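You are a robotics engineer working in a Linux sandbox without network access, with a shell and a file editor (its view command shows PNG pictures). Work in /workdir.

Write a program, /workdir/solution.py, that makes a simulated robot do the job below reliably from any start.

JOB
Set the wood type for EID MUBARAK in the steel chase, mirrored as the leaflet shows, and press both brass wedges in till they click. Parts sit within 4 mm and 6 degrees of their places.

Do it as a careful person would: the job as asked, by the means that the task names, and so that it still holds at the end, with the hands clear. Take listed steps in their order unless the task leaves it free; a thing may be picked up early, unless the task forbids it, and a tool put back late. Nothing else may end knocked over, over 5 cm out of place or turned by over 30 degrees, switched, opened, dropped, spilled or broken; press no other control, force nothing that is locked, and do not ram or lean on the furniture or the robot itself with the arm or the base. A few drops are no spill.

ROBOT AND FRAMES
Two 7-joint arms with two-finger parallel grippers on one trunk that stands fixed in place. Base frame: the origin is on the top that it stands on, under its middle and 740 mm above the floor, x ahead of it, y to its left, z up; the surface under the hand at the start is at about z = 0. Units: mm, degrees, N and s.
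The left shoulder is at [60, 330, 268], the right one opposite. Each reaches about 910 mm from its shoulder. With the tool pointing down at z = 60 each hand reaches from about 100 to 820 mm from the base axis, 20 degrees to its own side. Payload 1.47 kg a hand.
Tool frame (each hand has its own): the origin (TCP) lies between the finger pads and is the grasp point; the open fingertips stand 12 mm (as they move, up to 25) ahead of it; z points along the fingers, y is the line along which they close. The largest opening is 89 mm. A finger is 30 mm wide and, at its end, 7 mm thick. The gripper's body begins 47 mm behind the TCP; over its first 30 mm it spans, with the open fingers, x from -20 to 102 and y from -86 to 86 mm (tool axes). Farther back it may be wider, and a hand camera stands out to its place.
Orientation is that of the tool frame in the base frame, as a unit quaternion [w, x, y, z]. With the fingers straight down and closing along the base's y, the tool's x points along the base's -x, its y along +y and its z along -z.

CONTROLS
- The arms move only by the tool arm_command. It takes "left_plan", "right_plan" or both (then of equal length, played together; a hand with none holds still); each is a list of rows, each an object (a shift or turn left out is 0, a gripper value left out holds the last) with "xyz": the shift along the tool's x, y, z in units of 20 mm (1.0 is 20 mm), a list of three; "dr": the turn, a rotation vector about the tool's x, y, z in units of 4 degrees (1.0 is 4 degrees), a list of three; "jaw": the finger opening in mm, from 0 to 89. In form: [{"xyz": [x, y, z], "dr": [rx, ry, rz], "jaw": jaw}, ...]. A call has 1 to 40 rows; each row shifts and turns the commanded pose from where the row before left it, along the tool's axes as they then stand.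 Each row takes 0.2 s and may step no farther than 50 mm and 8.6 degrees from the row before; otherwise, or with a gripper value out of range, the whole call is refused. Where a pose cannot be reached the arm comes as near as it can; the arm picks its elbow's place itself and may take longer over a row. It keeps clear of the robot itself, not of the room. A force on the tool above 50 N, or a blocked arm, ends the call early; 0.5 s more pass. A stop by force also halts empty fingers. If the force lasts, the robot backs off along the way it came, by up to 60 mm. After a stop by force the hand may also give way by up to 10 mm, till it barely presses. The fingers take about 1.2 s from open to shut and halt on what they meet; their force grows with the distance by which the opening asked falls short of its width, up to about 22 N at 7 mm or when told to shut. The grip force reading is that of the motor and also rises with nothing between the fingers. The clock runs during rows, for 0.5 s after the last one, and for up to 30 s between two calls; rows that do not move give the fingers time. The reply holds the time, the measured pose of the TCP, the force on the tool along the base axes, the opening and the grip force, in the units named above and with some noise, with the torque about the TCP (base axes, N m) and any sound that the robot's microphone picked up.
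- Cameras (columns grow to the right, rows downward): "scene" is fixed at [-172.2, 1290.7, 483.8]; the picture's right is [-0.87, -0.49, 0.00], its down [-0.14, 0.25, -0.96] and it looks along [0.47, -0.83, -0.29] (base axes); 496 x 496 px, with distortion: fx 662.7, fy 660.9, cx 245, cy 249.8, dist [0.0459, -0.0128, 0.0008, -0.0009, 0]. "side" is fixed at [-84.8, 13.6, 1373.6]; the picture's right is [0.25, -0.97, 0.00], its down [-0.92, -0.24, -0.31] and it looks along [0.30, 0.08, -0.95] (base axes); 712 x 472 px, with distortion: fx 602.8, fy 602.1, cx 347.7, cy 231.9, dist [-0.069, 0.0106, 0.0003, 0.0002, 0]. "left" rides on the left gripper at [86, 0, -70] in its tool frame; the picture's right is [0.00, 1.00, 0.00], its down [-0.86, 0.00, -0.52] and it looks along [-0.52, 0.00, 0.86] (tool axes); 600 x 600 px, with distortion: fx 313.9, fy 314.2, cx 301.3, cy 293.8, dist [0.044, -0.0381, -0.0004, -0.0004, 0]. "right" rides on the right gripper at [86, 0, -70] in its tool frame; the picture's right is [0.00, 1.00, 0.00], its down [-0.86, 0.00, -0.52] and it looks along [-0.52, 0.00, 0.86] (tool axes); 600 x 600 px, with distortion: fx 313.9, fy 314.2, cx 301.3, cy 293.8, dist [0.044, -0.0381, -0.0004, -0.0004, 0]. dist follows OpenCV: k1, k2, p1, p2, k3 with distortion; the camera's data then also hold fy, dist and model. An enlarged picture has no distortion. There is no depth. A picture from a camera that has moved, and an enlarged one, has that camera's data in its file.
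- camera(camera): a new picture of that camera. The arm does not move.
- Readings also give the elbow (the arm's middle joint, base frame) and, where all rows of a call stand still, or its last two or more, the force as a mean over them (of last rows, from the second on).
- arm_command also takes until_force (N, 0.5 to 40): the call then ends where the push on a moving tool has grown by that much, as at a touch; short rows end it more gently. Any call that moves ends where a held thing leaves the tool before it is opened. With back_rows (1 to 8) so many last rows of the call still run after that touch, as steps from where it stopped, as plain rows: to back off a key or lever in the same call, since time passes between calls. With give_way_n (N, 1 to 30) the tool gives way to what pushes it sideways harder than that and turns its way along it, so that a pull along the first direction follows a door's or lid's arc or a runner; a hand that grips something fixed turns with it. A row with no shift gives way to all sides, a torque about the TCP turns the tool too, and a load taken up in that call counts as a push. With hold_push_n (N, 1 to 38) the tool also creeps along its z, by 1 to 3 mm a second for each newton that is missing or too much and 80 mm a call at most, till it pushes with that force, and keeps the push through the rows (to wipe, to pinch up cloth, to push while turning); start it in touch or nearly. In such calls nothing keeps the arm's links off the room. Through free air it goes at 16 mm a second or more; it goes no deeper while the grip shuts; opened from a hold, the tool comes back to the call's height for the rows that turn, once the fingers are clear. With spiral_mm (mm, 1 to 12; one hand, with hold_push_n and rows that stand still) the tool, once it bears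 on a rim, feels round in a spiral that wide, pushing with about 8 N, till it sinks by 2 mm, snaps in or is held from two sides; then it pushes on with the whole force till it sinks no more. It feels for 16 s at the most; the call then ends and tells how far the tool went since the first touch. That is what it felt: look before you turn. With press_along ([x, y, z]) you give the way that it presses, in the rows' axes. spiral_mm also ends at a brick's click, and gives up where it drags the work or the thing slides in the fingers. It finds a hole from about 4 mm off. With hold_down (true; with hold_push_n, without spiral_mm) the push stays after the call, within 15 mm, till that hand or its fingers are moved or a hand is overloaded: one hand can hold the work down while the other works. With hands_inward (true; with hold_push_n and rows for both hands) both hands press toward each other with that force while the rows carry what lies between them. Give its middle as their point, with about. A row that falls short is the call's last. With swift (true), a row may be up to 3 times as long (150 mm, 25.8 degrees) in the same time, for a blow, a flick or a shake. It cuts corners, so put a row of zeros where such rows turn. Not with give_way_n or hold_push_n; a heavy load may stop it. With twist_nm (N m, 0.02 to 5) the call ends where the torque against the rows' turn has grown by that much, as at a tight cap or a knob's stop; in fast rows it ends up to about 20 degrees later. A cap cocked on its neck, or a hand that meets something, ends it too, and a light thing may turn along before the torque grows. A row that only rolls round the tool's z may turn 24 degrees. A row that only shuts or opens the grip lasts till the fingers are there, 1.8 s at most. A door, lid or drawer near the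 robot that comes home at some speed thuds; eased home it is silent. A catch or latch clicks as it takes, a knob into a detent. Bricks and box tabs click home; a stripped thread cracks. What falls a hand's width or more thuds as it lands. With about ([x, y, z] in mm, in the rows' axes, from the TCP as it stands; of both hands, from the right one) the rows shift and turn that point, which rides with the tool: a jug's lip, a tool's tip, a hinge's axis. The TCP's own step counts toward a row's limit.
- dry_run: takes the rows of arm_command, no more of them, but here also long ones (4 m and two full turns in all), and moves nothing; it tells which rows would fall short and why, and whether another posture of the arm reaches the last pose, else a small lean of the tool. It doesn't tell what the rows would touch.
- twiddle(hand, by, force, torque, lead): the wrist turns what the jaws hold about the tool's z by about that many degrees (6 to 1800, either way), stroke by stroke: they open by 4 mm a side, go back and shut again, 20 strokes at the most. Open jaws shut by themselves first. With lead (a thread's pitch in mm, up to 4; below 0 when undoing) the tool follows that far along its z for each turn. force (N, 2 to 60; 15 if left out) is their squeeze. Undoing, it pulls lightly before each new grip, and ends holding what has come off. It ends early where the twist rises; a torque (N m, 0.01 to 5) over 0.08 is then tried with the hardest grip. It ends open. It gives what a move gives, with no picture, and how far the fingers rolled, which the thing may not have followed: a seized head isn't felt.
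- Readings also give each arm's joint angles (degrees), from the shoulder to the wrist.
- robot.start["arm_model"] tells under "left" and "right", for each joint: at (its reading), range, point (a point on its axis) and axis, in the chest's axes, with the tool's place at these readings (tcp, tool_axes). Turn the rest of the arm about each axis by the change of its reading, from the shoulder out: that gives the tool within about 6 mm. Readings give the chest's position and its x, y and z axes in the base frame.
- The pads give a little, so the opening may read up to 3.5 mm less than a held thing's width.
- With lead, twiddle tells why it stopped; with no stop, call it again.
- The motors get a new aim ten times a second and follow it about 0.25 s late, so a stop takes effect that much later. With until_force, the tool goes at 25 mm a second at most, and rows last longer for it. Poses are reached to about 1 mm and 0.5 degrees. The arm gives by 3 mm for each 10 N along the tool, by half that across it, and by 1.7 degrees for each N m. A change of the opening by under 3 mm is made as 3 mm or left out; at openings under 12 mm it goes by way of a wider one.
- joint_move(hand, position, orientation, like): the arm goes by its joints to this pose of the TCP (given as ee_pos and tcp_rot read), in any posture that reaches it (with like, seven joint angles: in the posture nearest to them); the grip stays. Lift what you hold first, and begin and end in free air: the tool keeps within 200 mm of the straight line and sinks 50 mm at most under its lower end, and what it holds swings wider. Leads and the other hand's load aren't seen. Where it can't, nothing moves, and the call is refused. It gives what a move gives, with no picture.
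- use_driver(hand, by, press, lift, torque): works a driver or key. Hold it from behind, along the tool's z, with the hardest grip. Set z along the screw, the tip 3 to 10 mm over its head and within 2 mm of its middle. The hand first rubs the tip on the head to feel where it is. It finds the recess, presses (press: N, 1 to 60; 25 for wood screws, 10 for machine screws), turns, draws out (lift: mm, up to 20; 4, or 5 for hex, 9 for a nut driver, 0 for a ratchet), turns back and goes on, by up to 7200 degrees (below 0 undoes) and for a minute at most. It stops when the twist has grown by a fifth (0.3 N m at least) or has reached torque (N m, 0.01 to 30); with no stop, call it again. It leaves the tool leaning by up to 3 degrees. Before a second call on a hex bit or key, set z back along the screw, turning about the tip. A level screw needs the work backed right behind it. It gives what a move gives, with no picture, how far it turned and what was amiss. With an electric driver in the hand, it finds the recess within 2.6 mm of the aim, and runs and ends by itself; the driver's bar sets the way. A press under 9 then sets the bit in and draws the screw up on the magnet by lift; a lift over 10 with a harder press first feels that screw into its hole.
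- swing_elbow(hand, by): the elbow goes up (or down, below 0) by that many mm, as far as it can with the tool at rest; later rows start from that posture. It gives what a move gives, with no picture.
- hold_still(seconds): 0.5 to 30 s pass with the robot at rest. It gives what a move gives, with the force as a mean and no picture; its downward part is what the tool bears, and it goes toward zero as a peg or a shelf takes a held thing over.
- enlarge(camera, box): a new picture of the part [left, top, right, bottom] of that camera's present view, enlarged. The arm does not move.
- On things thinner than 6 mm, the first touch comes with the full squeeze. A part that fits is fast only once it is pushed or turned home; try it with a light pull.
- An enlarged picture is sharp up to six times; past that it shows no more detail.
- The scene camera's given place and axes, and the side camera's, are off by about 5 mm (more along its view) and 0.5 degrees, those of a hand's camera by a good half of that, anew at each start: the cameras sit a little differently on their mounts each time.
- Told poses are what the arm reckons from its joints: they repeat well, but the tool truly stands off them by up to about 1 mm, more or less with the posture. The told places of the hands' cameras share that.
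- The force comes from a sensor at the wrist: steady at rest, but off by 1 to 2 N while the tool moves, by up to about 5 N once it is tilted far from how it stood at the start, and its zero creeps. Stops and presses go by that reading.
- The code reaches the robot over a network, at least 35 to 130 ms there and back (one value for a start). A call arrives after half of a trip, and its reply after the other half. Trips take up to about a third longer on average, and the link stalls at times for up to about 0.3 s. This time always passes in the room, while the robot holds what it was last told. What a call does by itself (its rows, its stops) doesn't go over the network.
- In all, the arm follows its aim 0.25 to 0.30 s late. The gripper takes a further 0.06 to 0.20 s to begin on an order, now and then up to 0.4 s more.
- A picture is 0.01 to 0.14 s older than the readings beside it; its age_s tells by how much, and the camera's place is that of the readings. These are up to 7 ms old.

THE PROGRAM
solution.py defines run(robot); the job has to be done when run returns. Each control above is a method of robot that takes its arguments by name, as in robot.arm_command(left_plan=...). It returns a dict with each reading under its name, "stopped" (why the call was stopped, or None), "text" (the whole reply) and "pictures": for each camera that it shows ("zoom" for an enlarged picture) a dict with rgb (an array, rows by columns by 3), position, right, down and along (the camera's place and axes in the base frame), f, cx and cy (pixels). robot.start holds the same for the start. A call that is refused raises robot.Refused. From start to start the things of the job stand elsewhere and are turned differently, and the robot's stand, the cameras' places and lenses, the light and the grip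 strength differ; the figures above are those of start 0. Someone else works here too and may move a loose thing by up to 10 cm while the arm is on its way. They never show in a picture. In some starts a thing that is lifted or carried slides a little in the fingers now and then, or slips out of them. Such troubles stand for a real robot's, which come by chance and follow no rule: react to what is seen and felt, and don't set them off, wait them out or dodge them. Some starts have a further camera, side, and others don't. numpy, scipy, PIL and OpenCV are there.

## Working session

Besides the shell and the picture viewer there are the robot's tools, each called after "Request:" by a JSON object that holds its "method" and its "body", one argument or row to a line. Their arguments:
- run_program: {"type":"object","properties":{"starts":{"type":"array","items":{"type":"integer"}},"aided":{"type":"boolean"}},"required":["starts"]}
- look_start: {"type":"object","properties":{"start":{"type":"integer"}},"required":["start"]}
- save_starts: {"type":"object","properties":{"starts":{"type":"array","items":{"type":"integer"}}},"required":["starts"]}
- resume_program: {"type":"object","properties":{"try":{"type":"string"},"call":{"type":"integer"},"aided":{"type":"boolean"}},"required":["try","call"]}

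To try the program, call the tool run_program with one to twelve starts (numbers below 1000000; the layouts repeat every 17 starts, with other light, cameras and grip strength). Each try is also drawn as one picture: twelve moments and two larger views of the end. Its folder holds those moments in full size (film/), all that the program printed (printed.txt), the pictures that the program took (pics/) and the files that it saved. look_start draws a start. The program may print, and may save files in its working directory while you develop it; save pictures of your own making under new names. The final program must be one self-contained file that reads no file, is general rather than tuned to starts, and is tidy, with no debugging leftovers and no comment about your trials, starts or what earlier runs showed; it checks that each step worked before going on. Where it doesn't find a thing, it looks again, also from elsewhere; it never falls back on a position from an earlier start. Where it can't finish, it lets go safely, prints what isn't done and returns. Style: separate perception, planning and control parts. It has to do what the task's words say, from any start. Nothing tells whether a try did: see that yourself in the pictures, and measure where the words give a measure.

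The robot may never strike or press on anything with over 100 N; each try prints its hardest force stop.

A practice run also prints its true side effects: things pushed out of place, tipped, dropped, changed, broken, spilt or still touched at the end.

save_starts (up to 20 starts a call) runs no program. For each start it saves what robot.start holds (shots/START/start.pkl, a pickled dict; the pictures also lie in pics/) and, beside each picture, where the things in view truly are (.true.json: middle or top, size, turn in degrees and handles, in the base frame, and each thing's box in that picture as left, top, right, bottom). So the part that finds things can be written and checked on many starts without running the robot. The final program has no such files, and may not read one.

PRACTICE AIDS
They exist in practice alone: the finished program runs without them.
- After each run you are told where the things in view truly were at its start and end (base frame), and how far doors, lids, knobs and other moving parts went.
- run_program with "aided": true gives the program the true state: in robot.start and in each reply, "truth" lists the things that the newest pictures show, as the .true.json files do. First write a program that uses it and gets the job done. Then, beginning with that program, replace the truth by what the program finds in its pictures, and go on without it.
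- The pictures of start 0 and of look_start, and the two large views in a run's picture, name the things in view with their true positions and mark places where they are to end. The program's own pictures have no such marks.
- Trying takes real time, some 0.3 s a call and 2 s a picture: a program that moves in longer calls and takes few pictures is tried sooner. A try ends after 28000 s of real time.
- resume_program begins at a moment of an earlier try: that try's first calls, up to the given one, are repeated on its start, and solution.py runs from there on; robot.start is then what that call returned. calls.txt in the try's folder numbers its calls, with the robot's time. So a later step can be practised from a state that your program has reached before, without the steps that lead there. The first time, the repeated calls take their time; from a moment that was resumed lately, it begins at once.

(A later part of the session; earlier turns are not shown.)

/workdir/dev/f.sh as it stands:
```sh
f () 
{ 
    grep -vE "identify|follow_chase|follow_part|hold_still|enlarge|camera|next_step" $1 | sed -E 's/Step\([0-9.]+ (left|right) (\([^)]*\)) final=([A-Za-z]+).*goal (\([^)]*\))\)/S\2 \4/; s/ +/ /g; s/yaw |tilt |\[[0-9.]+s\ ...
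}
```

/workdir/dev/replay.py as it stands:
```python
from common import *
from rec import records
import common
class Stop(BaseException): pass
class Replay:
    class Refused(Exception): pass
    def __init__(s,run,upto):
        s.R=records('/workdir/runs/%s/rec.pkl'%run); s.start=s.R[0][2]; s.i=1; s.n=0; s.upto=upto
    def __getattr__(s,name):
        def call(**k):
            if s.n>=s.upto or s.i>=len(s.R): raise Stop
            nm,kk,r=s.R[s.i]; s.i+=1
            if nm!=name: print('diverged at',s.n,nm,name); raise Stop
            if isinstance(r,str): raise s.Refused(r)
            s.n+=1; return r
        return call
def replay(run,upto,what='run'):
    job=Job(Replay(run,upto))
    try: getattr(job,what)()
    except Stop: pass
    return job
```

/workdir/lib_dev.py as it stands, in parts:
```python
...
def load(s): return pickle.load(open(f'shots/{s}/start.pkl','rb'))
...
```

```bash
cd /workdir && source dev/f.sh; f runs/031_start83/log.txt 200 296 190
```

```text
 200 291.1 < misfit star(304.3 232.0 15.2 1.8 0.4) slot:star => [[1.0, 0.2, 0.1] 0.57]  
 200 291.1 < misfit E(371.2 234.9 15.8 2.1 0.1) slot:E => [[0.5, 0.6, 1.1] 0.43]  
 200 291.1 < misfit crescent(397.5 235.7 15.2 1.8 0.6) slot:crescent => [[0.0, 0.4, 0.6] 0.46]  
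 200 291.1 < misfit D(334.2 233.0 16.0 2.1 0.0) slot:D => [[1.0, 0.1, 1.0] 0.33]  
 200 291.1 < misfit I(353.7 234.2 15.5 2.1 0.0) slot:I => [[0.8, 0.6, 0.6] 0.38]  
 200 291.1 < check list5 => True  
 200 291.1 > fill slot:wedge
 200 291.1 < misfit wedge?(318.9 327.8 21.5 -116.8 135.1) slot:wedge => [[43.5, 95.4, 7.4] 144.27]  
 200 291.1 > study_wedge wedge?(318.9 327.8 21.5 -116.8 135.1)
 201 292.9 . joi left n=0 [412.3, 211.6, 100.4] o=41.9 F [0.0, -0.4, 0.1] q [2, -6, 22, 147, -14, 40, 100] 
 201 292.9 < travel left [-1.6, -6.8, 25.1, 147.5, -13.1, 39.3, 100.0] (412.0 211.3 101.0 66.4 168.9) => True  
 203 294.0 < forget wedge?(318.9 327.8 21.5 -116.8 135.1)   
 203 294.0 < study_wedge wedge?(318.9 327.8 21.5 -116.8 135.1)   
 203 294.0 < misfit wedge(306.0 335.1 10.0 -112.6 53.1) slot:wedge => [[30.9, 103.2, -4.2] 82.04]  
 203 294.0 > take_step wedge(306.0 335.1 10.0 -112.6 53.1) S(1, 15, 0) (336.0 80.0 10.5 -152.6 0.0)
 204 300.0 . joi left n=0 [325.4, 383.4, 95.9] o=41.9 F [-0.3, 0.9, -0.4] q [-20, -1, -10, 144, 24, 70, 23] 
 204 300.0 < travel left [-25.6, -0.6, -3.6, 144.0, 23.9, 70.0, 23.1] (325.9 383.0 95.7 67.4 141.9) => True  
 208 302.3 . arm left n=1 jaw=47.0 [325.5, 383.2, 95.8] o=46.8 F [-0.2, 0.9, -0.5] q [-20, -1, -9, 144, 24, 70, 23] 
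 209 305.7 . arm left n=3 [308.3, 342.2, 38.9] o=46.8 F [-0.5, 0.9, -0.2] q [-17, 4, -6, 152, 31, 58, 20] 
 210 307.1 . arm left n=1 jaw=24.0 [308.4, 342.3, 39.0] o=33.5 F [-0.3, 0.9, 0.0] q [-17, 4, -6, 152, 31, 58, 20] 
 211 308.1 . arm left n=2 [308.3, 342.2, 87.5] o=33.5 F [-0.4, 0.7, -1.3] q [-17, -5, -7, 151, 27, 66, 25] 
 211 308.1 < pick wedge(306.0 335.1 59.0 -112.6 53.1) S(1, 15, 0) (336.0 80.0 10.5 -152.6 0.0)   
 213 310.5 . arm left n=9 [319.2, 71.5, 77.5] o=33.5 F [0.5, 0.0, -0.1] q [-11, -10, 63, 152, -11, 30, 89] 
 213 310.5 < carry left wedge(336.0 80.0 54.5 -152.6 0.0) (319.4 71.4 77.9 27.4 165.0) (319.4 71.4 33.9 27.4 165.0) => True  
 215 311.6 < follow_held pic wedge(335.8 80.6 53.5 -152.2 1.8) (319.4 71.9 77.7 27.3 165.0) => True  
 216 315.1 . arm left n=14 [319.7, 71.6, 34.4] o=33.5 F [0.2, -0.3, 0.4] q [-15, 8, 62, 151, -45, 29, 113] 
 216 315.1 < lower wedge(336.0 80.0 9.5 -152.6 0.0) S(1, 15, 0) (336.0 80.0 10.5 -152.6 0.0) (320.2 71.8 35.3 26.9 166.8) => True  
 216 315.1 < put wedge(336.0 80.0 9.5 -152.6 0.0) S(1, 15, 0) (336.0 80.0 10.5 -152.6 0.0) => True  
 217 316.3 . arm left n=1 jaw=41.5 [319.5, 71.6, 33.5] o=41.9 F [0.3, 0.0, 0.5] q [-15, 8, 61, 150, -45, 29, 113] 
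 218 317.4 . arm left n=3 [319.9, 71.9, 98.0] o=41.9 F [0.6, 0.0, 0.3] q [-6, -16, 58, 152, 1, 33, 78] 
 220 318.6 < take_step wedge(334.9 79.9 10.2 -152.4 0.2) S(1, 15, 0) (336.0 80.0 10.5 -152.6 0.0)   
 220 318.6 < misfit wedge(334.9 79.9 10.2 -152.4 0.2) slot:wedge => [[51.3, -154.7, -4.2] 25.72]  
 220 318.6 > take_step wedge(334.9 79.9 10.2 -152.4 0.2) S(1, 15, 0) (278.5 232.8 14.5 1.9 0.1)
 221 320.6 . joi left n=0 [320.8, 72.9, 108.9] o=41.9 F [0.4, 0.0, 0.6] q [14, -12, 37, 151, -12, 36, 88] 
 221 320.6 < travel left [14.1, -12.3, 37.3, 151.1, -12.6, 36.4, 88.5] (321.2 72.7 109.0 27.6 164.8) => True  
 225 322.8 . arm left n=1 jaw=47.0 [320.8, 72.8, 109.0] o=46.8 F [0.4, -0.2, 0.6] q [14, -12, 38, 151, -12, 36, 88] 
 226 326.3 . arm left n=3 [338.9, 81.5, 39.8] o=46.8 F [0.4, -0.3, 0.8] q [7, 4, 37, 150, -39, 27, 107] 
 227 327.4 . arm left n=1 jaw=24.0 [337.7, 81.4, 39.9] o=33.5 F [0.1, -0.3, 0.8] q [7, 4, 37, 150, -39, 27, 107] 
 228 328.4 . arm left n=2 [338.1, 81.7, 89.0] o=33.5 F [0.5, -0.2, -0.1] q [9, -8, 38, 151, -18, 32, 90] 
 228 328.4 < pick wedge(335.0 79.9 59.2 -152.0 0.3) S(1, 15, 0) (278.5 232.8 14.5 1.9 0.1)   
 230 334.3 . arm left n=26 [275.0, 232.5, 88.1] o=33.5 F [-0.7, 0.2, -1.6] q [64, -30, -48, 161, -19, 56, -142] 
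 230 334.3 < carry left wedge(278.9 232.8 58.5 1.9 0.1) (275.3 232.6 87.8 -178.1 165.1) (275.3 232.6 43.8 -178.1 165.1) => True  
 232 335.4 < follow_held pic wedge(276.7 233.0 59.7 2.2 0.9) (274.9 232.4 88.0 -177.7 165.1) => True  
 233 338.6 . arm left n=13 [279.2, 231.8, 52.9] o=33.5 F [-1.6, 0.9, -2.4] q [70, -20, -54, 162, -15, 46, -147]  in row 12 (left hand): the force on the tool changed by as much as was asked;
 234 341.2 . arm left n=10 [278.2, 231.9, 46.2] o=33.5 F [-3.4, 1.2, -0.5] q [71, -18, -55, 162, -14, 45, -148] 
 234 341.2 < work_in S(1, 15, 0) (278.5 232.8 14.5 1.9 0.1) 43.02 3.00   
 234 341.2 < lower wedge(280.7 231.2 17.9 2.3 0.2) S(1, 15, 0) (278.5 232.8 14.5 1.9 0.1) (279.3 230.8 43.0 -177.7 164.3) => True  
 234 341.2 < put wedge(280.7 231.2 17.9 2.3 0.2) S(1, 15, 0) (278.5 232.8 14.5 1.9 0.1) => True  
 235 342.3 . arm left n=1 jaw=41.5 [279.6, 231.5, 46.2] o=41.9 F [-0.8, 0.5, -0.9] q [71, -18, -56, 162, -14, 45, -148] 
 236 343.5 . arm left n=3 [278.9, 232.1, 110.0] o=41.9 F [-1.2, 0.4, -0.5] q [64, -32, -46, 158, -18, 61, -142] 
 238 344.6 < misfit star(306.3 232.8 15.7 1.9 0.1) slot:star => [[1.3, 0.8, 0.1] 0.42]  
 238 344.6 < misfit E(372.2 235.1 17.1 2.3 0.2) slot:E => [[-0.2, 0.7, 1.3] 0.45]  
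 238 344.6 < misfit D(335.3 233.4 16.9 2.0 0.2) slot:D => [[0.6, 0.4, 1.1] 0.44]  
 238 344.6 < misfit I(355.2 234.6 16.5 2.3 0.0) slot:I => [[0.6, 0.8, 0.7] 0.38]  
 238 344.6 < take_step wedge(280.2 231.4 17.6 1.8 0.8) S(1, 15, 0) (278.5 232.8 14.5 1.9 0.1)   
 238 344.6 < misfit wedge(280.2 231.4 17.6 1.8 0.8) slot:wedge => [[-0.5, 0.3, 3.0] 1.07]  
 238 344.6 < fill slot:wedge   
 238 344.6 > press wedge(280.2 231.4 17.6 1.8 0.8)
 239 347.1 . arm right n=1 jaw=0.0 [120.3, -675.4, 326.1] o=0.0 F [0.6, -0.3, 0.0] q [-76, -25, -3, 125, -1, 80, -100] 
 240 350.6 . joi left n=0 [120.7, 675.2, 325.8] o=41.9 F [-0.2, -0.1, -0.2] q [-76, -25, -3, 125, -2, 80, -138] 
 240 350.6 < travel left [-80.0, -25.0, 0.0, 125.0, 0.0, 80.0, -140.0] => True  
 241 352.7 . joi right n=0 [547.9, -381.6, 245.6] o=0.0 F [0.1, -0.3, -0.3] q [-21, 5, 19, 109, -10, 69, -101] 
 242 355.6 . joi right n=0 [271.2, 231.1, 116.8] o=0.0 F [0.5, -0.3, 0.2] q [47, 34, 28, 92, -19, 58, -101] 
 242 355.6 < travel right [47.6, 34.1, 27.2, 92.6, -17.6, 57.6, -101.8] (270.4 231.0 116.9 -177.9 180.0) => True  
 243 359.3 . arm right n=3 [270.0, 231.1, 58.4] o=0.0 F [0.5, -0.2, 0.4] q [48, 40, 27, 95, -22, 51, -99] 
 244 363.4 . arm right n=18 [270.3, 232.6, 50.8] o=0.0 F [-2.2, -8.4, 17.4] q [48, 40, 26, 94, -22, 50, -99] 
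 245 364.9 . arm right n=2 jaw=47.0 [270.3, 231.0, 117.5] o=47.1 F [0.3, -0.2, 0.2] q [46, 34, 29, 92, -19, 58, -101] 
 247 366.1 < misfit star(307.5 233.2 16.0 1.6 0.0) slot:star => [[0.8, 0.8, -0.1] 0.59]  
 247 366.1 < misfit E(372.9 235.2 17.9 1.7 0.3) slot:E => [[-1.2, 0.6, 1.3] 0.39]  
 247 366.1 < misfit crescent(400.4 235.9 17.2 1.6 0.3) slot:crescent => [[-0.5, 0.5, 0.5] 0.47]  
 247 366.1 < misfit D(336.2 233.7 17.3 1.5 0.2) slot:D => [[-0.3, 0.3, 1.1] 0.58]  
 247 366.1 < misfit I(356.1 234.7 17.1 2.1 0.1) slot:I => [[-0.2, 0.7, 0.7] 0.72]  
 247 366.1 < misfit wedge(283.4 232.4 16.6 1.6 7.3) slot:wedge => [[1.0, 0.7, 1.7] 6.82]  
 247 366.1 < press wedge(283.4 232.4 16.6 1.6 7.3) => False  
 247 366.1 > check list5
 248 367.9 . joi right n=0 [368.7, 219.5, 135.2] o=47.1 F [-0.4, 0.0, 0.8] q [50, 34, 8, 87, 10, 57, -83] 
 248 367.9 < travel right [51.6, 34.2, 6.4, 86.6, 11.1, 57.2, -84.0] (369.6 218.9 135.1 135.0 166.9) => True  
 250 369.0 < misfit star(306.6 232.8 15.8 1.6 0.1) slot:star => [[0.3, 0.4, -0.1] 0.33]  
 250 369.0 < misfit E(373.1 235.0 16.8 2.1 0.2) slot:E => [[-0.6, 0.6, 1.0] 0.38]  
 250 369.0 < misfit D(336.2 233.5 16.7 1.7 0.1) slot:D => [[0.1, 0.2, 0.8] 0.12]  
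 250 369.0 < misfit I(355.8 234.5 16.5 1.8 0.0) slot:I => [[-0.1, 0.6, 0.6] 0.12]  
 251 370.8 . joi right n=0 [343.2, 234.0, 136.4] o=47.1 F [0.7, 0.0, -0.1] q [51, 37, 18, 83, -15, 62, -108] 
 251 370.8 < travel right [51.9, 36.3, 16.6, 83.1, -14.1, 61.3, -108.0] (342.9 234.1 136.5 180.0 177.1) => True  
 253 371.9 < misfit star(307.2 233.5 15.3 1.5 0.1) slot:star => [[0.2, 0.8, -0.3] 0.67]  
 253 371.9 < misfit E(373.4 235.5 17.0 1.9 0.3) slot:E => [[-1.0, 0.7, 1.0] 0.30]  
 253 371.9 < misfit crescent(400.3 236.3 16.5 1.5 0.1) slot:crescent => [[-0.9, 0.5, 0.5] 0.56]  
 253 371.9 < misfit D(336.4 234.0 16.6 1.8 0.2) slot:D => [[-0.4, 0.3, 0.9] 0.60]  
 253 371.9 < misfit I(356.1 235.0 16.4 1.9 0.0) slot:I => [[-0.5, 0.7, 0.6] 0.59]  
 253 371.9 < check list5 => True  
 253 371.9 > fill slot:wedge
 253 371.9 < misfit wedge(280.9 231.9 25.4 1.5 0.0) slot:wedge => [[-1.8, 0.1, 10.9] 0.66]  
 253 371.9 > take_step wedge(280.9 231.9 25.4 1.5 0.0) S(1, 0, 0) (282.8 232.0 14.4 1.8 0.6)
 254 373.6 . arm right n=3 [272.0, 231.8, 124.9] o=47.1 F [0.4, -0.1, 0.1] q [52, 32, 21, 92, -13, 58, -104] 
 256 374.7 < misfit star(307.7 233.6 15.7 1.7 0.1) slot:star => [[1.1, 0.7, -0.3] 0.53]  
 256 374.7 < misfit E(373.3 235.7 17.6 2.0 0.3) slot:E => [[-0.7, 0.6, 1.3] 0.45]  
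 256 374.7 < misfit D(336.4 234.1 17.2 1.7 0.2) slot:D => [[0.1, 0.3, 1.0] 0.49]  
 256 374.7 < misfit I(356.3 235.2 16.9 1.9 0.2) slot:I => [[0.1, 0.7, 0.7] 0.66]  
 258 378.4 . arm right n=3 [268.3, 231.3, 52.5] o=47.1 F [0.5, -0.4, 0.1] q [53, 38, 20, 95, -16, 49, -102] 
 259 379.6 . arm right n=1 jaw=24.0 [268.3, 231.3, 52.5] o=23.9 F [0.4, -0.4, 0.1] q [53, 38, 20, 95, -16, 49, -102] 
 259 379.6 < forget wedge(277.4 231.7 25.2 1.8 0.0)   
 260 380.7 . arm right n=1 jaw=47.0 [268.4, 231.3, 52.4] o=47.1 F [0.5, -0.4, 0.2] q [53, 38, 20, 95, -16, 49, -102] 
 261 381.9 . arm right n=3 [268.0, 230.5, 124.6] o=47.1 F [0.4, -0.5, -0.3] q [52, 32, 22, 93, -14, 58, -104] 
 261 381.9 < pick wedge(277.4 231.7 25.2 1.8 0.0) S(1, 0, 0) (282.8 232.0 14.4 1.8 0.6) => missed  
 261 381.9 < take_step wedge(277.4 231.7 25.2 1.8 0.0) S(1, 0, 0) (282.8 232.0 14.4 1.8 0.6) => missed  
 261 381.9 > find_parts wedge
 261 381.9 > look_round wedge [277.4, 231.7, 25.2] 6
 262 383.5 . joi right n=0 [252.0, 205.7, 129.5] o=47.1 F [0.9, -0.7, 0.4] q [51, 19, 22, 116, -24, 35, -136] 
 262 383.5 < travel right [50.6, 18.9, 22.4, 115.5, -23.6, 35.7, -136.0] (252.1 205.7 129.3 -135.0 165.1) => True  
 264 384.6 < misfit star(307.7 235.4 15.5 1.4 0.1) slot:star => [[1.7, 1.2, -0.3] 0.57]  
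 264 384.6 < misfit D(336.3 234.9 17.0 1.5 0.4) slot:D => [[0.4, -0.1, 1.1] 0.46]  
 265 388.0 . joi right n=0 [277.2, 268.1, 128.9] o=47.1 F [0.1, -0.3, -0.1] q [74, 56, -6, 48, 0, 90, -19] 
 265 388.0 < travel right [75.3, 55.6, -7.7, 48.1, 1.3, 90.6, -20.0] (277.0 267.9 129.3 90.0 165.1) => True  
 267 389.1 < misfit star(305.6 232.2 16.3 1.6 0.2) slot:star => [[0.6, 0.2, -0.3] 0.40]  
 267 389.1 < misfit E(371.5 235.5 17.5 1.9 0.1) slot:E => [[-0.9, 1.4, 1.1] 0.29]  
 267 389.1 < misfit D(334.9 233.8 17.3 1.8 0.3) slot:D => [[0.0, 0.8, 0.7] 0.13]  
 267 389.1 < misfit I(354.2 234.5 17.1 1.8 0.8) slot:I => [[-0.4, 0.9, 0.6] 0.67]  
 267 389.1 < look_round wedge [277.4, 231.7, 25.2] 6 => True  
 267 389.1 < find_parts wedge   
 267 389.1 < misfit wedge?(282.8 226.6 14.0 50.0 93.3) slot:wedge => [[1.9, -4.7, -1.7] 93.10]  
 267 389.1 > study_wedge wedge?(282.8 226.6 14.0 50.0 93.3)
 268 391.0 . arm right n=1 [281.2, 258.5, 130.1] o=47.1 F [0.5, -0.2, -0.1] q [74, 49, -6, 59, 0, 84, -22] 
 270 392.2 < misfit star(305.9 232.4 16.6 1.6 0.3) slot:star => [[0.5, -0.2, -0.5] 0.34]  
 270 392.2 < find_taper pic wedge?(283.9 234.2 22.1 -95.1 90.0)   
 271 397.0 . joi right n=0 [284.8, 194.7, 130.1] o=47.1 F [0.3, -0.2, 0.4] q [72, 18, -7, 114, 13, 37, 144] 
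 271 397.0 < travel right [72.2, 18.5, -7.2, 113.9, 13.2, 36.8, 144.0] (284.3 194.4 129.5 -88.2 167.1) => True  
 273 398.1 < misfit star(306.3 235.7 16.0 1.5 0.3) slot:star => [[1.0, 1.6, -0.5] 0.46]  
 273 398.1 < find_taper pic wedge?(283.4 239.1 12.3 163.7 90.0)   
 273 398.1 < study_wedge wedge?(283.4 239.1 12.3 163.7 90.0)   
 273 398.1 < misfit wedge?(283.4 239.1 12.3 163.7 90.0) slot:wedge => [[2.5, 5.7, -3.1] 89.91]  
 274 424.2 . joi right n=0 [280.8, 253.5, 134.4] o=47.1 F [0.3, -0.4, -0.1] q [91, 54, -38, 60, 24, 87, 149] 
 274 424.2 < travel right [91.7, 54.1, -39.9, 59.6, 25.2, 87.2, 148.0] (281.2 252.9 133.7 -90.0 166.9) => True  
 276 425.3 < misfit star(306.1 234.9 15.9 1.6 0.2) slot:star => [[0.5, 0.9, -0.6] 0.58]  
 276 425.3 < misfit D(335.6 235.3 16.9 1.6 0.0) slot:D => [[0.1, 0.1, 0.5] 0.57]  
 277 426.4 . arm right n=1 [284.1, 260.9, 130.4] o=47.1 F [0.4, -0.3, -0.3] q [89, 56, -37, 55, 24, 88, 149] 
 279 427.6 < misfit star(306.4 234.9 15.1 1.6 0.1) slot:star => [[0.8, 0.9, -0.8] 0.40]  
 279 427.6 < misfit D(335.9 235.3 16.2 1.6 0.4) slot:D => [[0.5, 0.2, 0.3] 0.67]  
 279 427.6 < misfit wedge?(284.3 235.4 14.1 -126.6 94.4) slot:wedge => [[3.0, 2.1, -0.8] 94.65]  
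 279 427.6 > study_wedge wedge?(284.3 235.4 14.1 -126.6 94.4)
 280 429.8 . joi right n=0 [285.4, 203.2, 129.9] o=47.1 F [0.7, -0.1, 0.6] q [76, 20, -10, 112, 15, 37, 144] 
 280 429.8 < travel right [75.7, 20.0, -10.7, 111.9, 14.9, 37.6, 144.0] (285.4 203.1 129.6 -89.0 167.1) => True  
 282 430.9 < misfit star(306.3 235.8 15.6 1.6 0.3) slot:star => [[0.7, 1.7, -0.8] 0.61]  
 282 430.9 < find_taper pic wedge?(283.5 238.4 12.3 109.0 90.0)   
 283 435.6 . joi right n=0 [283.2, 267.6, 130.2] o=47.1 F [0.3, -0.3, -0.4] q [73, 53, -4, 53, -2, 87, -20] 
 283 435.6 < travel right [72.5, 52.5, -2.7, 53.4, -2.3, 86.2, -20.0] (283.2 267.6 129.6 91.0 167.1) => True  
 285 436.8 < misfit star(305.6 232.2 16.7 1.4 0.3) slot:star => [[0.4, -0.6, -0.9] 0.33]  
 285 436.8 < find_taper pic wedge?(283.7 234.1 22.2 -84.6 90.0)   
 285 436.8 < study_wedge wedge?(283.7 234.1 22.2 -84.6 90.0)   
 285 436.8 < misfit wedge?(283.7 234.1 22.2 -84.6 90.0) slot:wedge => [[2.8, 1.9, 5.5] 90.22]  
 285 436.8 > take_step wedge?(283.7 234.1 22.2 -84.6 90.0) S(1, 90, 1) (320.0 80.0 7.5 95.4 90.0)
 286 446.0 . joi right n=0 [271.7, 267.6, 125.6] o=47.1 F [0.3, -0.1, -0.1] q [76, 48, -6, 63, 1, 79, 0] 
 287 447.9 . joi right n=0 [272.1, 233.6, 121.9] o=47.1 F [0.4, 0.0, 0.1] q [87, 33, -22, 92, 14, 58, 59] 
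 287 447.9 < travel right [89.4, 33.8, -25.1, 91.5, 16.1, 58.3, 57.8] (271.7 233.7 121.6 1.7 180.0) => True  
 289 449.1 < misfit star(304.4 233.8 14.5 1.5 0.1) slot:star => [[0.7, 0.6, -1.0] 0.35]  
 289 449.1 < pick wedge?(279.7 231.9 12.3 -100.0 90.0) S(1, 90, 1) (320.0 80.0 7.5 95.4 90.0) => elsewhere  
 289 449.1 < take_step wedge?(279.7 231.9 12.3 -100.0 90.0) S(1, 90, 1) (320.0 80.0 7.5 95.4 90.0) => elsewhere  
 289 449.1 < misfit wedge?(279.7 231.9 12.3 -100.0 90.0) slot:wedge => [[0.4, -0.5, -2.1] 90.05]  
 289 449.1 > study_wedge wedge?(279.7 231.9 12.3 -100.0 90.0)
 290 451.7 . joi right n=0 [278.5, 264.2, 127.4] o=47.1 F [0.3, -0.2, -0.4] q [73, 51, -4, 57, -2, 84, -20] 
 290 451.7 < travel right [72.9, 50.7, -2.7, 56.7, -2.4, 84.6, -20.0] (278.5 264.1 127.8 91.4 167.1) => True  
 292 452.9 < misfit star(305.7 232.3 16.3 1.5 0.2) slot:star => [[0.4, -0.8, -1.1] 0.34]  
 292 452.9 < find_taper pic wedge?(283.5 226.8 12.3 38.6 90.0)   
 293 457.6 . joi right n=0 [280.8, 199.9, 128.4] o=47.1 F [0.5, -0.1, 0.6] q [76, 19, -11, 113, 15, 37, 144] 
 293 457.6 < travel right [75.3, 19.3, -9.9, 113.2, 14.6, 36.9, 144.0] (281.0 199.7 127.8 -88.6 167.1) => True  
 295 458.8 < misfit star(306.5 236.0 15.8 1.4 0.3) slot:star => [[1.0, 1.9, -0.9] 0.53]  
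 295 458.8 < find_taper pic wedge?(283.6 239.0 12.3 83.2 90.0)   
 295 458.8 < study_wedge wedge?(283.6 239.0 12.3 83.2 90.0)   
 295 458.8 < misfit wedge?(283.6 239.0 12.3 83.2 90.0) slot:wedge => [[2.6, 5.6, -3.3] 89.90]  
 296 485.2 . arm right n=1 [281.0, 199.5, 150.4] o=47.1 F [0.6, 0.0, 0.2] q [77, 17, -12, 112, 14, 40, 145] 
```

```bash
cd /workdir && cat dev/st.py | head -40; python3 - <<'E'
import pickle,zlib,glob
d='runs/031_start83'
import os
print(os.listdir(d))
f=open(glob.glob(d+'/*.pkl*')[0],'rb')
items=[]
while True:
    try: items.append(pickle.loads(zlib.decompress(pickle.load(f))))
    except EOFError: break
for k in (243,244,245):
    n,a,r=items[k]
    print(k,n,{x:(v if x not in('right_plan',) else (len(v),v[0],v[-1])) for x,v in a.items()})
    print(r['text'])
E
grep -h -B1 "HEARD snap" runs/03[01]_start*/log.txt | grep -v '^--' | grep HEARD | cut -c1-200 | sed -E 's/ +/ /g'
```

```text
# state of an old run at a call, in the current code's classes
import sys,importlib.util; sys.path.insert(0,'/workdir/dev')
from data import *
from replay import Replay,Stop
def state(run,n):
    spec=importlib.util.spec_from_file_location('old','/workdir/runs/%s/solution.py'%run); old=importlib.util.module_from_spec(spec); spec.loader.exec_module(old)
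    R=Replay(run,n); oj=old.Job(R)
    try: oj.run()
    except (Stop,old.CannotFinish): pass
    job=Job(R); S,O=job.scene,oj.scene
    S.leaflet,S.chase,S.boards,S.table_points,S.last_seen,S.bumps=O.leaflet,O.chase,O.boards,O.table_points,O.last_seen,O.bumps
    for p in O.parts:
        q=Part(p.kind,p.pose,p.sure); q.held,q.felt=p.held,p.felt; q.slot=next((SLOTS[k] for k,s in enumerate(old.SLOTS) if s is p.slot),None); S.parts.append(q)
    job.hands.note(oj.hands.reply); job.hands.aims,job.hands.mounts=oj.hands.aims,oj.hands.mounts
    return job
['log.txt', 'film', 'calls.txt', 'solution.py', 'rec.pkl', 'printed.txt', 'pics', 'film.png']
243 hold_still {'seconds': 0.6}
t: 344.6
left_ee_pos: [279.0, 232.1, 110.4]
left_tcp_rot: [-0.136, -0.018, 0.99, -0.002]
left_contact_force: [-1.0, 0.3, -1.0]
left_mean force: [-0.88, 0.27, -0.96]
left_torque: [-0.04, -0.1, 0.03]
left_opening: 41.9
left_gripper_force: 0.1
left_joint angles: [63.7, -32.1, -45.9, 158.2, -17.5, 61.4, -141.9]
left_elbow: [38.8, 459.1, 536.0]
right_ee_pos: [121.4, -675.8, 326.2]
right_tcp_rot: [-0.001, 0.983, 0.184, -0.001]
right_contact_force: [0.3, -0.3, 0.1]
right_mean force: [0.49, -0.29, 0.15]
right_torque: [0.05, 0.04, -0.01]
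right_opening: 41.9
right_gripper_force: 0.0
right_joint angles: [-76.2, -24.9, -2.9, 124.8, -1.4, 80.1, -99.8]
right_elbow: [39.0, -257.1, 556.0]
chest position: [-0.0, -0.1, 268.0]
chest axes: [[1.0, 0.0, 0.0], [0.0, 1.0, 0.0], [0.0, 0.0, 1.0]]
244 enlarge {'camera': 'left', 'box': [127, 138, 471, 482]}
1.76 times; it has an f, cx and cy of its own
245 arm_command {'right_plan': (1, {'jaw': 0.0}, {'jaw': 0.0})}
t: 347.1
left_ee_pos: [279.0, 232.0, 110.4]
left_tcp_rot: [-0.136, -0.018, 0.99, -0.002]
left_contact_force: [-0.8, 0.2, -0.9]
left_mean force: [-0.86, 0.26, -0.96]
left_torque: [-0.03, -0.09, 0.02]
left_opening: 41.9
left_gripper_force: 0.0
left_joint angles: [63.7, -32.1, -45.9, 158.2, -17.5, 61.3, -141.9]
left_elbow: [38.8, 459.1, 536.0]
right_ee_pos: [120.3, -675.4, 326.1]
right_tcp_rot: [-0.001, 0.983, 0.184, -0.001]
right_contact_force: [0.6, -0.3, 0.0]
right_mean force: [0.48, -0.29, 0.12]
right_torque: [0.04, 0.08, 0.0]
right_opening: 0.0
right_gripper_force: 22.3
right_joint angles: [-76.2, -25.0, -3.0, 124.9, -1.4, 80.1, -99.9]
right_elbow: [39.0, -257.1, 556.0]
right joints allow a turn about the tool's z of: [320.0, -80.0]
chest position: [-0.0, -0.1, 268.0]
chest axes: [[1.0, 0.0, 0.0], [0.0, 1.0, 0.0], [0.0, 0.0, 1.0]]
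 196 300.2 . arm left n=18 [357.0, 254.4, 50.1] o=0.0 F [-0.5, 0.1, 1.8] q [33, -10, -20, 162, -7, 28, 109] STOP stopped in row 18 (left hand): the force on the tool changed by as much as was 
 421 646.3 . arm right n=21 [301.1, 293.0, 50.3] o=0.0 F [-3.3, -10.3, 19.2] q [66, 51, 4, 71, -4, 58, -18] HEARD snap
 230 332.9 . arm right n=18 [440.4, 0.6, 49.9] o=0.0 F [-7.0, -6.6, 22.0] q [30, 22, 11, 120, -7, 38, 45] HEARD snap
 421 612.2 . arm left n=18 [478.8, 55.2, 50.3] o=0.0 F [-10.3, 7.5, 23.8] q [26, 22, 7, 121, -4, 38, -143] HEARD snap
 225 355.7 . arm right n=18 [192.9, 248.4, 53.0] o=0.0 F [-2.5, -11.4, 20.3] q [63, 42, 11, 88, 12, 59, 61] HEARD snap
 436 676.1 . arm right n=18 [158.5, 189.4, 52.9] o=0.0 F [-2.1, -10.8, 24.2] q [43, 35, 34, 108, -2, 50, 70] HEARD snap
 200 297.5 . arm right n=18 [360.9, 171.4, 50.4] o=0.0 F [-4.8, -7.3, 18.9] q [73, 36, -16, 99, 13, 47, -37] HEARD snap
 380 566.6 . arm right n=18 [305.9, 211.7, 50.7] o=0.0 F [-4.3, -8.3, 20.1] q [59, 36, 7, 97, -6, 47, -18] HEARD snap
 245 444.4 . arm left n=18 [423.6, 52.6, 49.4] o=0.0 F [-9.1, 7.8, 25.6] q [39, 15, -2, 131, 1, 34, -68] HEARD snap
 453 737.4 . arm right n=18 [378.0, 103.6, 50.3] o=0.0 F [-6.0, -6.5, 21.0] q [36, 28, 19, 112, -13, 42, -14] HEARD snap
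 284 391.8 . arm left n=18 [356.6, 74.0, 50.2] o=0.0 F [-1.7, 0.6, 1.8] q [51, 5, -10, 145, 2, 30, -48] STOP stopped in row 18 (left hand): the force on the tool changed by as much as was aske
 479 678.7 . arm left n=18 [299.7, 110.1, 50.1] o=0.0 F [-1.5, 0.7, 2.4] q [77, -7, -36, 158, -8, 28, -39] STOP stopped in row 17 (left hand): the force on the tool changed by as much as was a
 197 279.8 . arm right n=18 [373.9, 64.3, 49.7] o=0.0 F [-6.9, -9.6, 24.6] q [25, 25, 27, 120, -18, 40, 154] HEARD snap
 433 626.0 . arm right n=18 [318.1, 102.2, 49.9] o=0.0 F [-3.4, -8.5, 22.6] q [20, 28, 40, 119, -28, 42, -11] HEARD snap
 164 253.7 . arm right n=18 [225.9, 218.4, 49.7] o=0.0 F [-1.6, -7.5, 17.4] q [53, 35, 23, 102, -19, 47, -7] HEARD snap
 346 548.4 . arm left n=18 [167.3, 252.7, 50.0] o=0.0 F [-0.1, 0.6, 1.2] q [88, -21, -39, 168, 154, -30, -13] STOP stopped in row 18 (left hand): the force on the tool changed by as much as wa
 202 292.8 . arm right n=18 [150.6, 93.9, 50.4] o=0.0 F [-3.0, -10.9, 27.4] q [49, 13, 28, 136, -12, 33, -94] HEARD snap
 369 535.3 . arm right n=18 [113.3, 36.8, 50.4] o=0.0 F [0.4, -1.0, 2.7] q [18, 4, 63, 149, -8, 30, 87] STOP stopped in row 13 (right hand): the force on the tool changed by as much as was ask
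 194 268.7 . arm left n=18 [374.0, 61.9, 50.0] o=0.0 F [-0.5, 0.0, 2.0] q [34, 8, 7, 141, -2, 31, 132] STOP stopped in row 18 (left hand): the force on the tool changed by as much as was asked
 377 541.0 . arm right n=18 [317.7, 100.8, 49.7] o=0.0 F [-5.0, -7.6, 21.5] q [55, 22, 4, 121, -2, 38, -29] HEARD snap
 160 221.3 . arm left n=18 [455.6, 326.5, 50.0] o=0.0 F [-10.5, 0.4, 26.2] q [-14, 6, 15, 144, -4, 30, -36] HEARD snap
 397 544.2 . arm left n=18 [520.9, 345.7, 49.9] o=0.0 F [-10.5, 0.5, 23.8] q [-18, 16, 16, 130, -8, 35, -36] HEARD snap
 181 270.7 . arm left n=18 [350.1, 167.0, 49.9] o=0.0 F [0.0, 0.3, 1.7] q [46, -5, -17, 157, -3, 28, -57] STOP stopped in row 17 (left hand): the force on the tool changed by as much as was as
 367 552.4 . arm right n=18 [291.8, 202.7, 50.3] o=0.0 F [-2.8, -8.8, 19.1] q [38, 39, 34, 100, -28, 50, -8] HEARD snap
 190 290.2 . arm right n=18 [380.6, 75.9, 49.5] o=0.0 F [-4.7, -5.8, 19.1] q [44, 24, 8, 117, -6, 39, -36] HEARD snap
 412 604.5 . arm right n=18 [322.7, 111.0, 49.5] o=0.0 F [-5.3, -8.8, 21.5] q [63, 23, -4, 118, 3, 39, -34] HEARD snap
 227 351.2 . arm left n=18 [381.4, 74.5, 49.8] o=0.0 F [-9.3, 8.2, 25.0] q [39, 8, 0, 141, 1, 31, 130] HEARD snap
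 468 722.5 . arm left n=18 [322.7, 109.0, 49.7] o=0.0 F [-7.7, 7.9, 26.6] q [30, -3, 10, 155, 2, 28, 131] HEARD snap
 198 340.5 . arm left n=18 [472.3, 483.6, 49.9] o=0.0 F [-11.1, -2.9, 24.9] q [-58, 16, 36, 134, -16, 34, 127] HEARD snap
 396 618.2 . arm left n=18 [406.8, 469.5, 50.0] o=0.0 F [-0.1, -0.7, 0.5] q [1, 2, -23, 149, 2, 29, 112] STOP stopped in row 18 (left hand): the force on the tool changed by as much as was ask
 209 316.0 . arm left n=18 [372.0, 262.8, 50.0] o=0.0 F [-1.3, 0.0, 2.1] q [29, -7, -18, 159, -4, 28, 105] STOP stopped in row 17 (left hand): the force on the tool changed by as much as was a
 437 663.5 . arm right n=21 [317.6, 301.9, 50.1] o=0.0 F [-3.2, -10.9, 20.2] q [66, 55, 4, 64, -4, 62, -20] HEARD snap
 316 420.6 . arm left n=18 [357.7, 254.0, 50.3] o=0.0 F [-1.3, 0.1, 1.8] q [16, -9, -2, 162, 0, 27, 104] STOP stopped in row 18 (left hand): the force on the tool changed by as much as was ask
 583 835.2 . arm right n=21 [300.6, 293.1, 49.6] o=0.0 F [-4.5, -10.7, 21.5] q [66, 51, 5, 71, -5, 58, -19] HEARD snap
 188 283.2 . arm right n=18 [440.3, 0.3, 49.7] o=0.0 F [-8.7, -6.3, 22.5] q [70, 25, -30, 120, 20, 40, 26] HEARD snap
 366 547.8 . arm left n=18 [479.1, 56.2, 49.2] o=0.0 F [-8.0, 6.3, 23.1] q [8, 24, 26, 121, -16, 39, -135] HEARD snap
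 207 331.4 . arm right n=18 [192.9, 247.9, 52.5] o=0.0 F [-1.8, -10.8, 19.3] q [45, 47, 34, 88, -8, 59, 72] HEARD snap
 409 636.1 . arm right n=18 [159.0, 190.0, 52.8] o=0.0 F [-1.9, -8.2, 18.3] q [64, 30, 11, 107, 15, 51, 58] HEARD snap
 192 300.5 . arm right n=18 [361.2, 170.9, 49.8] o=0.0 F [-3.5, -7.9, 17.9] q [40, 37, 23, 99, -19, 48, -17] HEARD snap
 382 584.0 . arm right n=18 [307.0, 210.5, 50.1] o=0.0 F [-2.9, -7.9, 16.7] q [48, 38, 20, 96, -17, 49, -12] HEARD snap
 200 314.5 . arm left n=18 [423.1, 51.3, 49.8] o=0.0 F [-6.6, 5.3, 20.4] q [33, 15, 4, 131, -1, 34, -65] HEARD snap
 396 599.1 . arm right n=18 [377.3, 104.4, 49.8] o=0.0 F [-3.4, -7.9, 22.0] q [15, 36, 43, 110, -34, 47, -1] HEARD snap
 204 285.9 . arm left n=18 [356.6, 72.5, 50.2] o=0.0 F [-0.5, 0.6, 1.0] q [21, 6, 20, 145, -4, 30, 136] STOP stopped in row 18 (left hand): the force on the tool changed by as much as was aske
 421 620.1 . arm left n=18 [299.1, 111.0, 49.8] o=0.0 F [-0.7, 0.8, 1.7] q [33, -6, 10, 159, 3, 27, 132] STOP stopped in row 18 (left hand): the force on the tool changed by as much as was ask
 173 257.0 . arm right n=18 [373.6, 63.3, 49.9] o=0.0 F [-5.9, -8.2, 21.9] q [29, 24, 23, 120, -15, 39, 152] HEARD snap
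 374 566.9 . arm right n=18 [317.7, 102.1, 49.9] o=0.0 F [-3.6, -7.9, 18.8] q [20, 28, 40, 119, -28, 42, -12] HEARD snap
```

```bash
cd /workdir && python3 dev/look.py 031_start83:237:280,232,15:45 031_start83:246:280,232,15:45 031_start83:252:280,232,15:45 031_start83:266:280,232,15:45 2>&1 | tail -3; cat dev/look.py | head -30
```

```text
# look.py run:call:x,y,z[:r] ... crops of the last picture up to that call
import sys; sys.path.insert(0,'/workdir/dev')
from data import *
ims=[];labs=[];C={}
for a in sys.argv[1:]:
    run,n,*rest=a.split(':'); C[run]=C.get(run) or pictures(run); P=[p for p in C[run] if p.n<=int(n)][-1]
    ims.append(crop(P,shift(*map(float,rest[0].split(','))),[],float(rest[1]) if len(rest)>1 else 45,300) if rest else P.rgb); labs.append('%s %d'%(run[-7:],P.n))
wr('/tmp/a.png',tile(ims,min(len(ims),5),300,labs))
```

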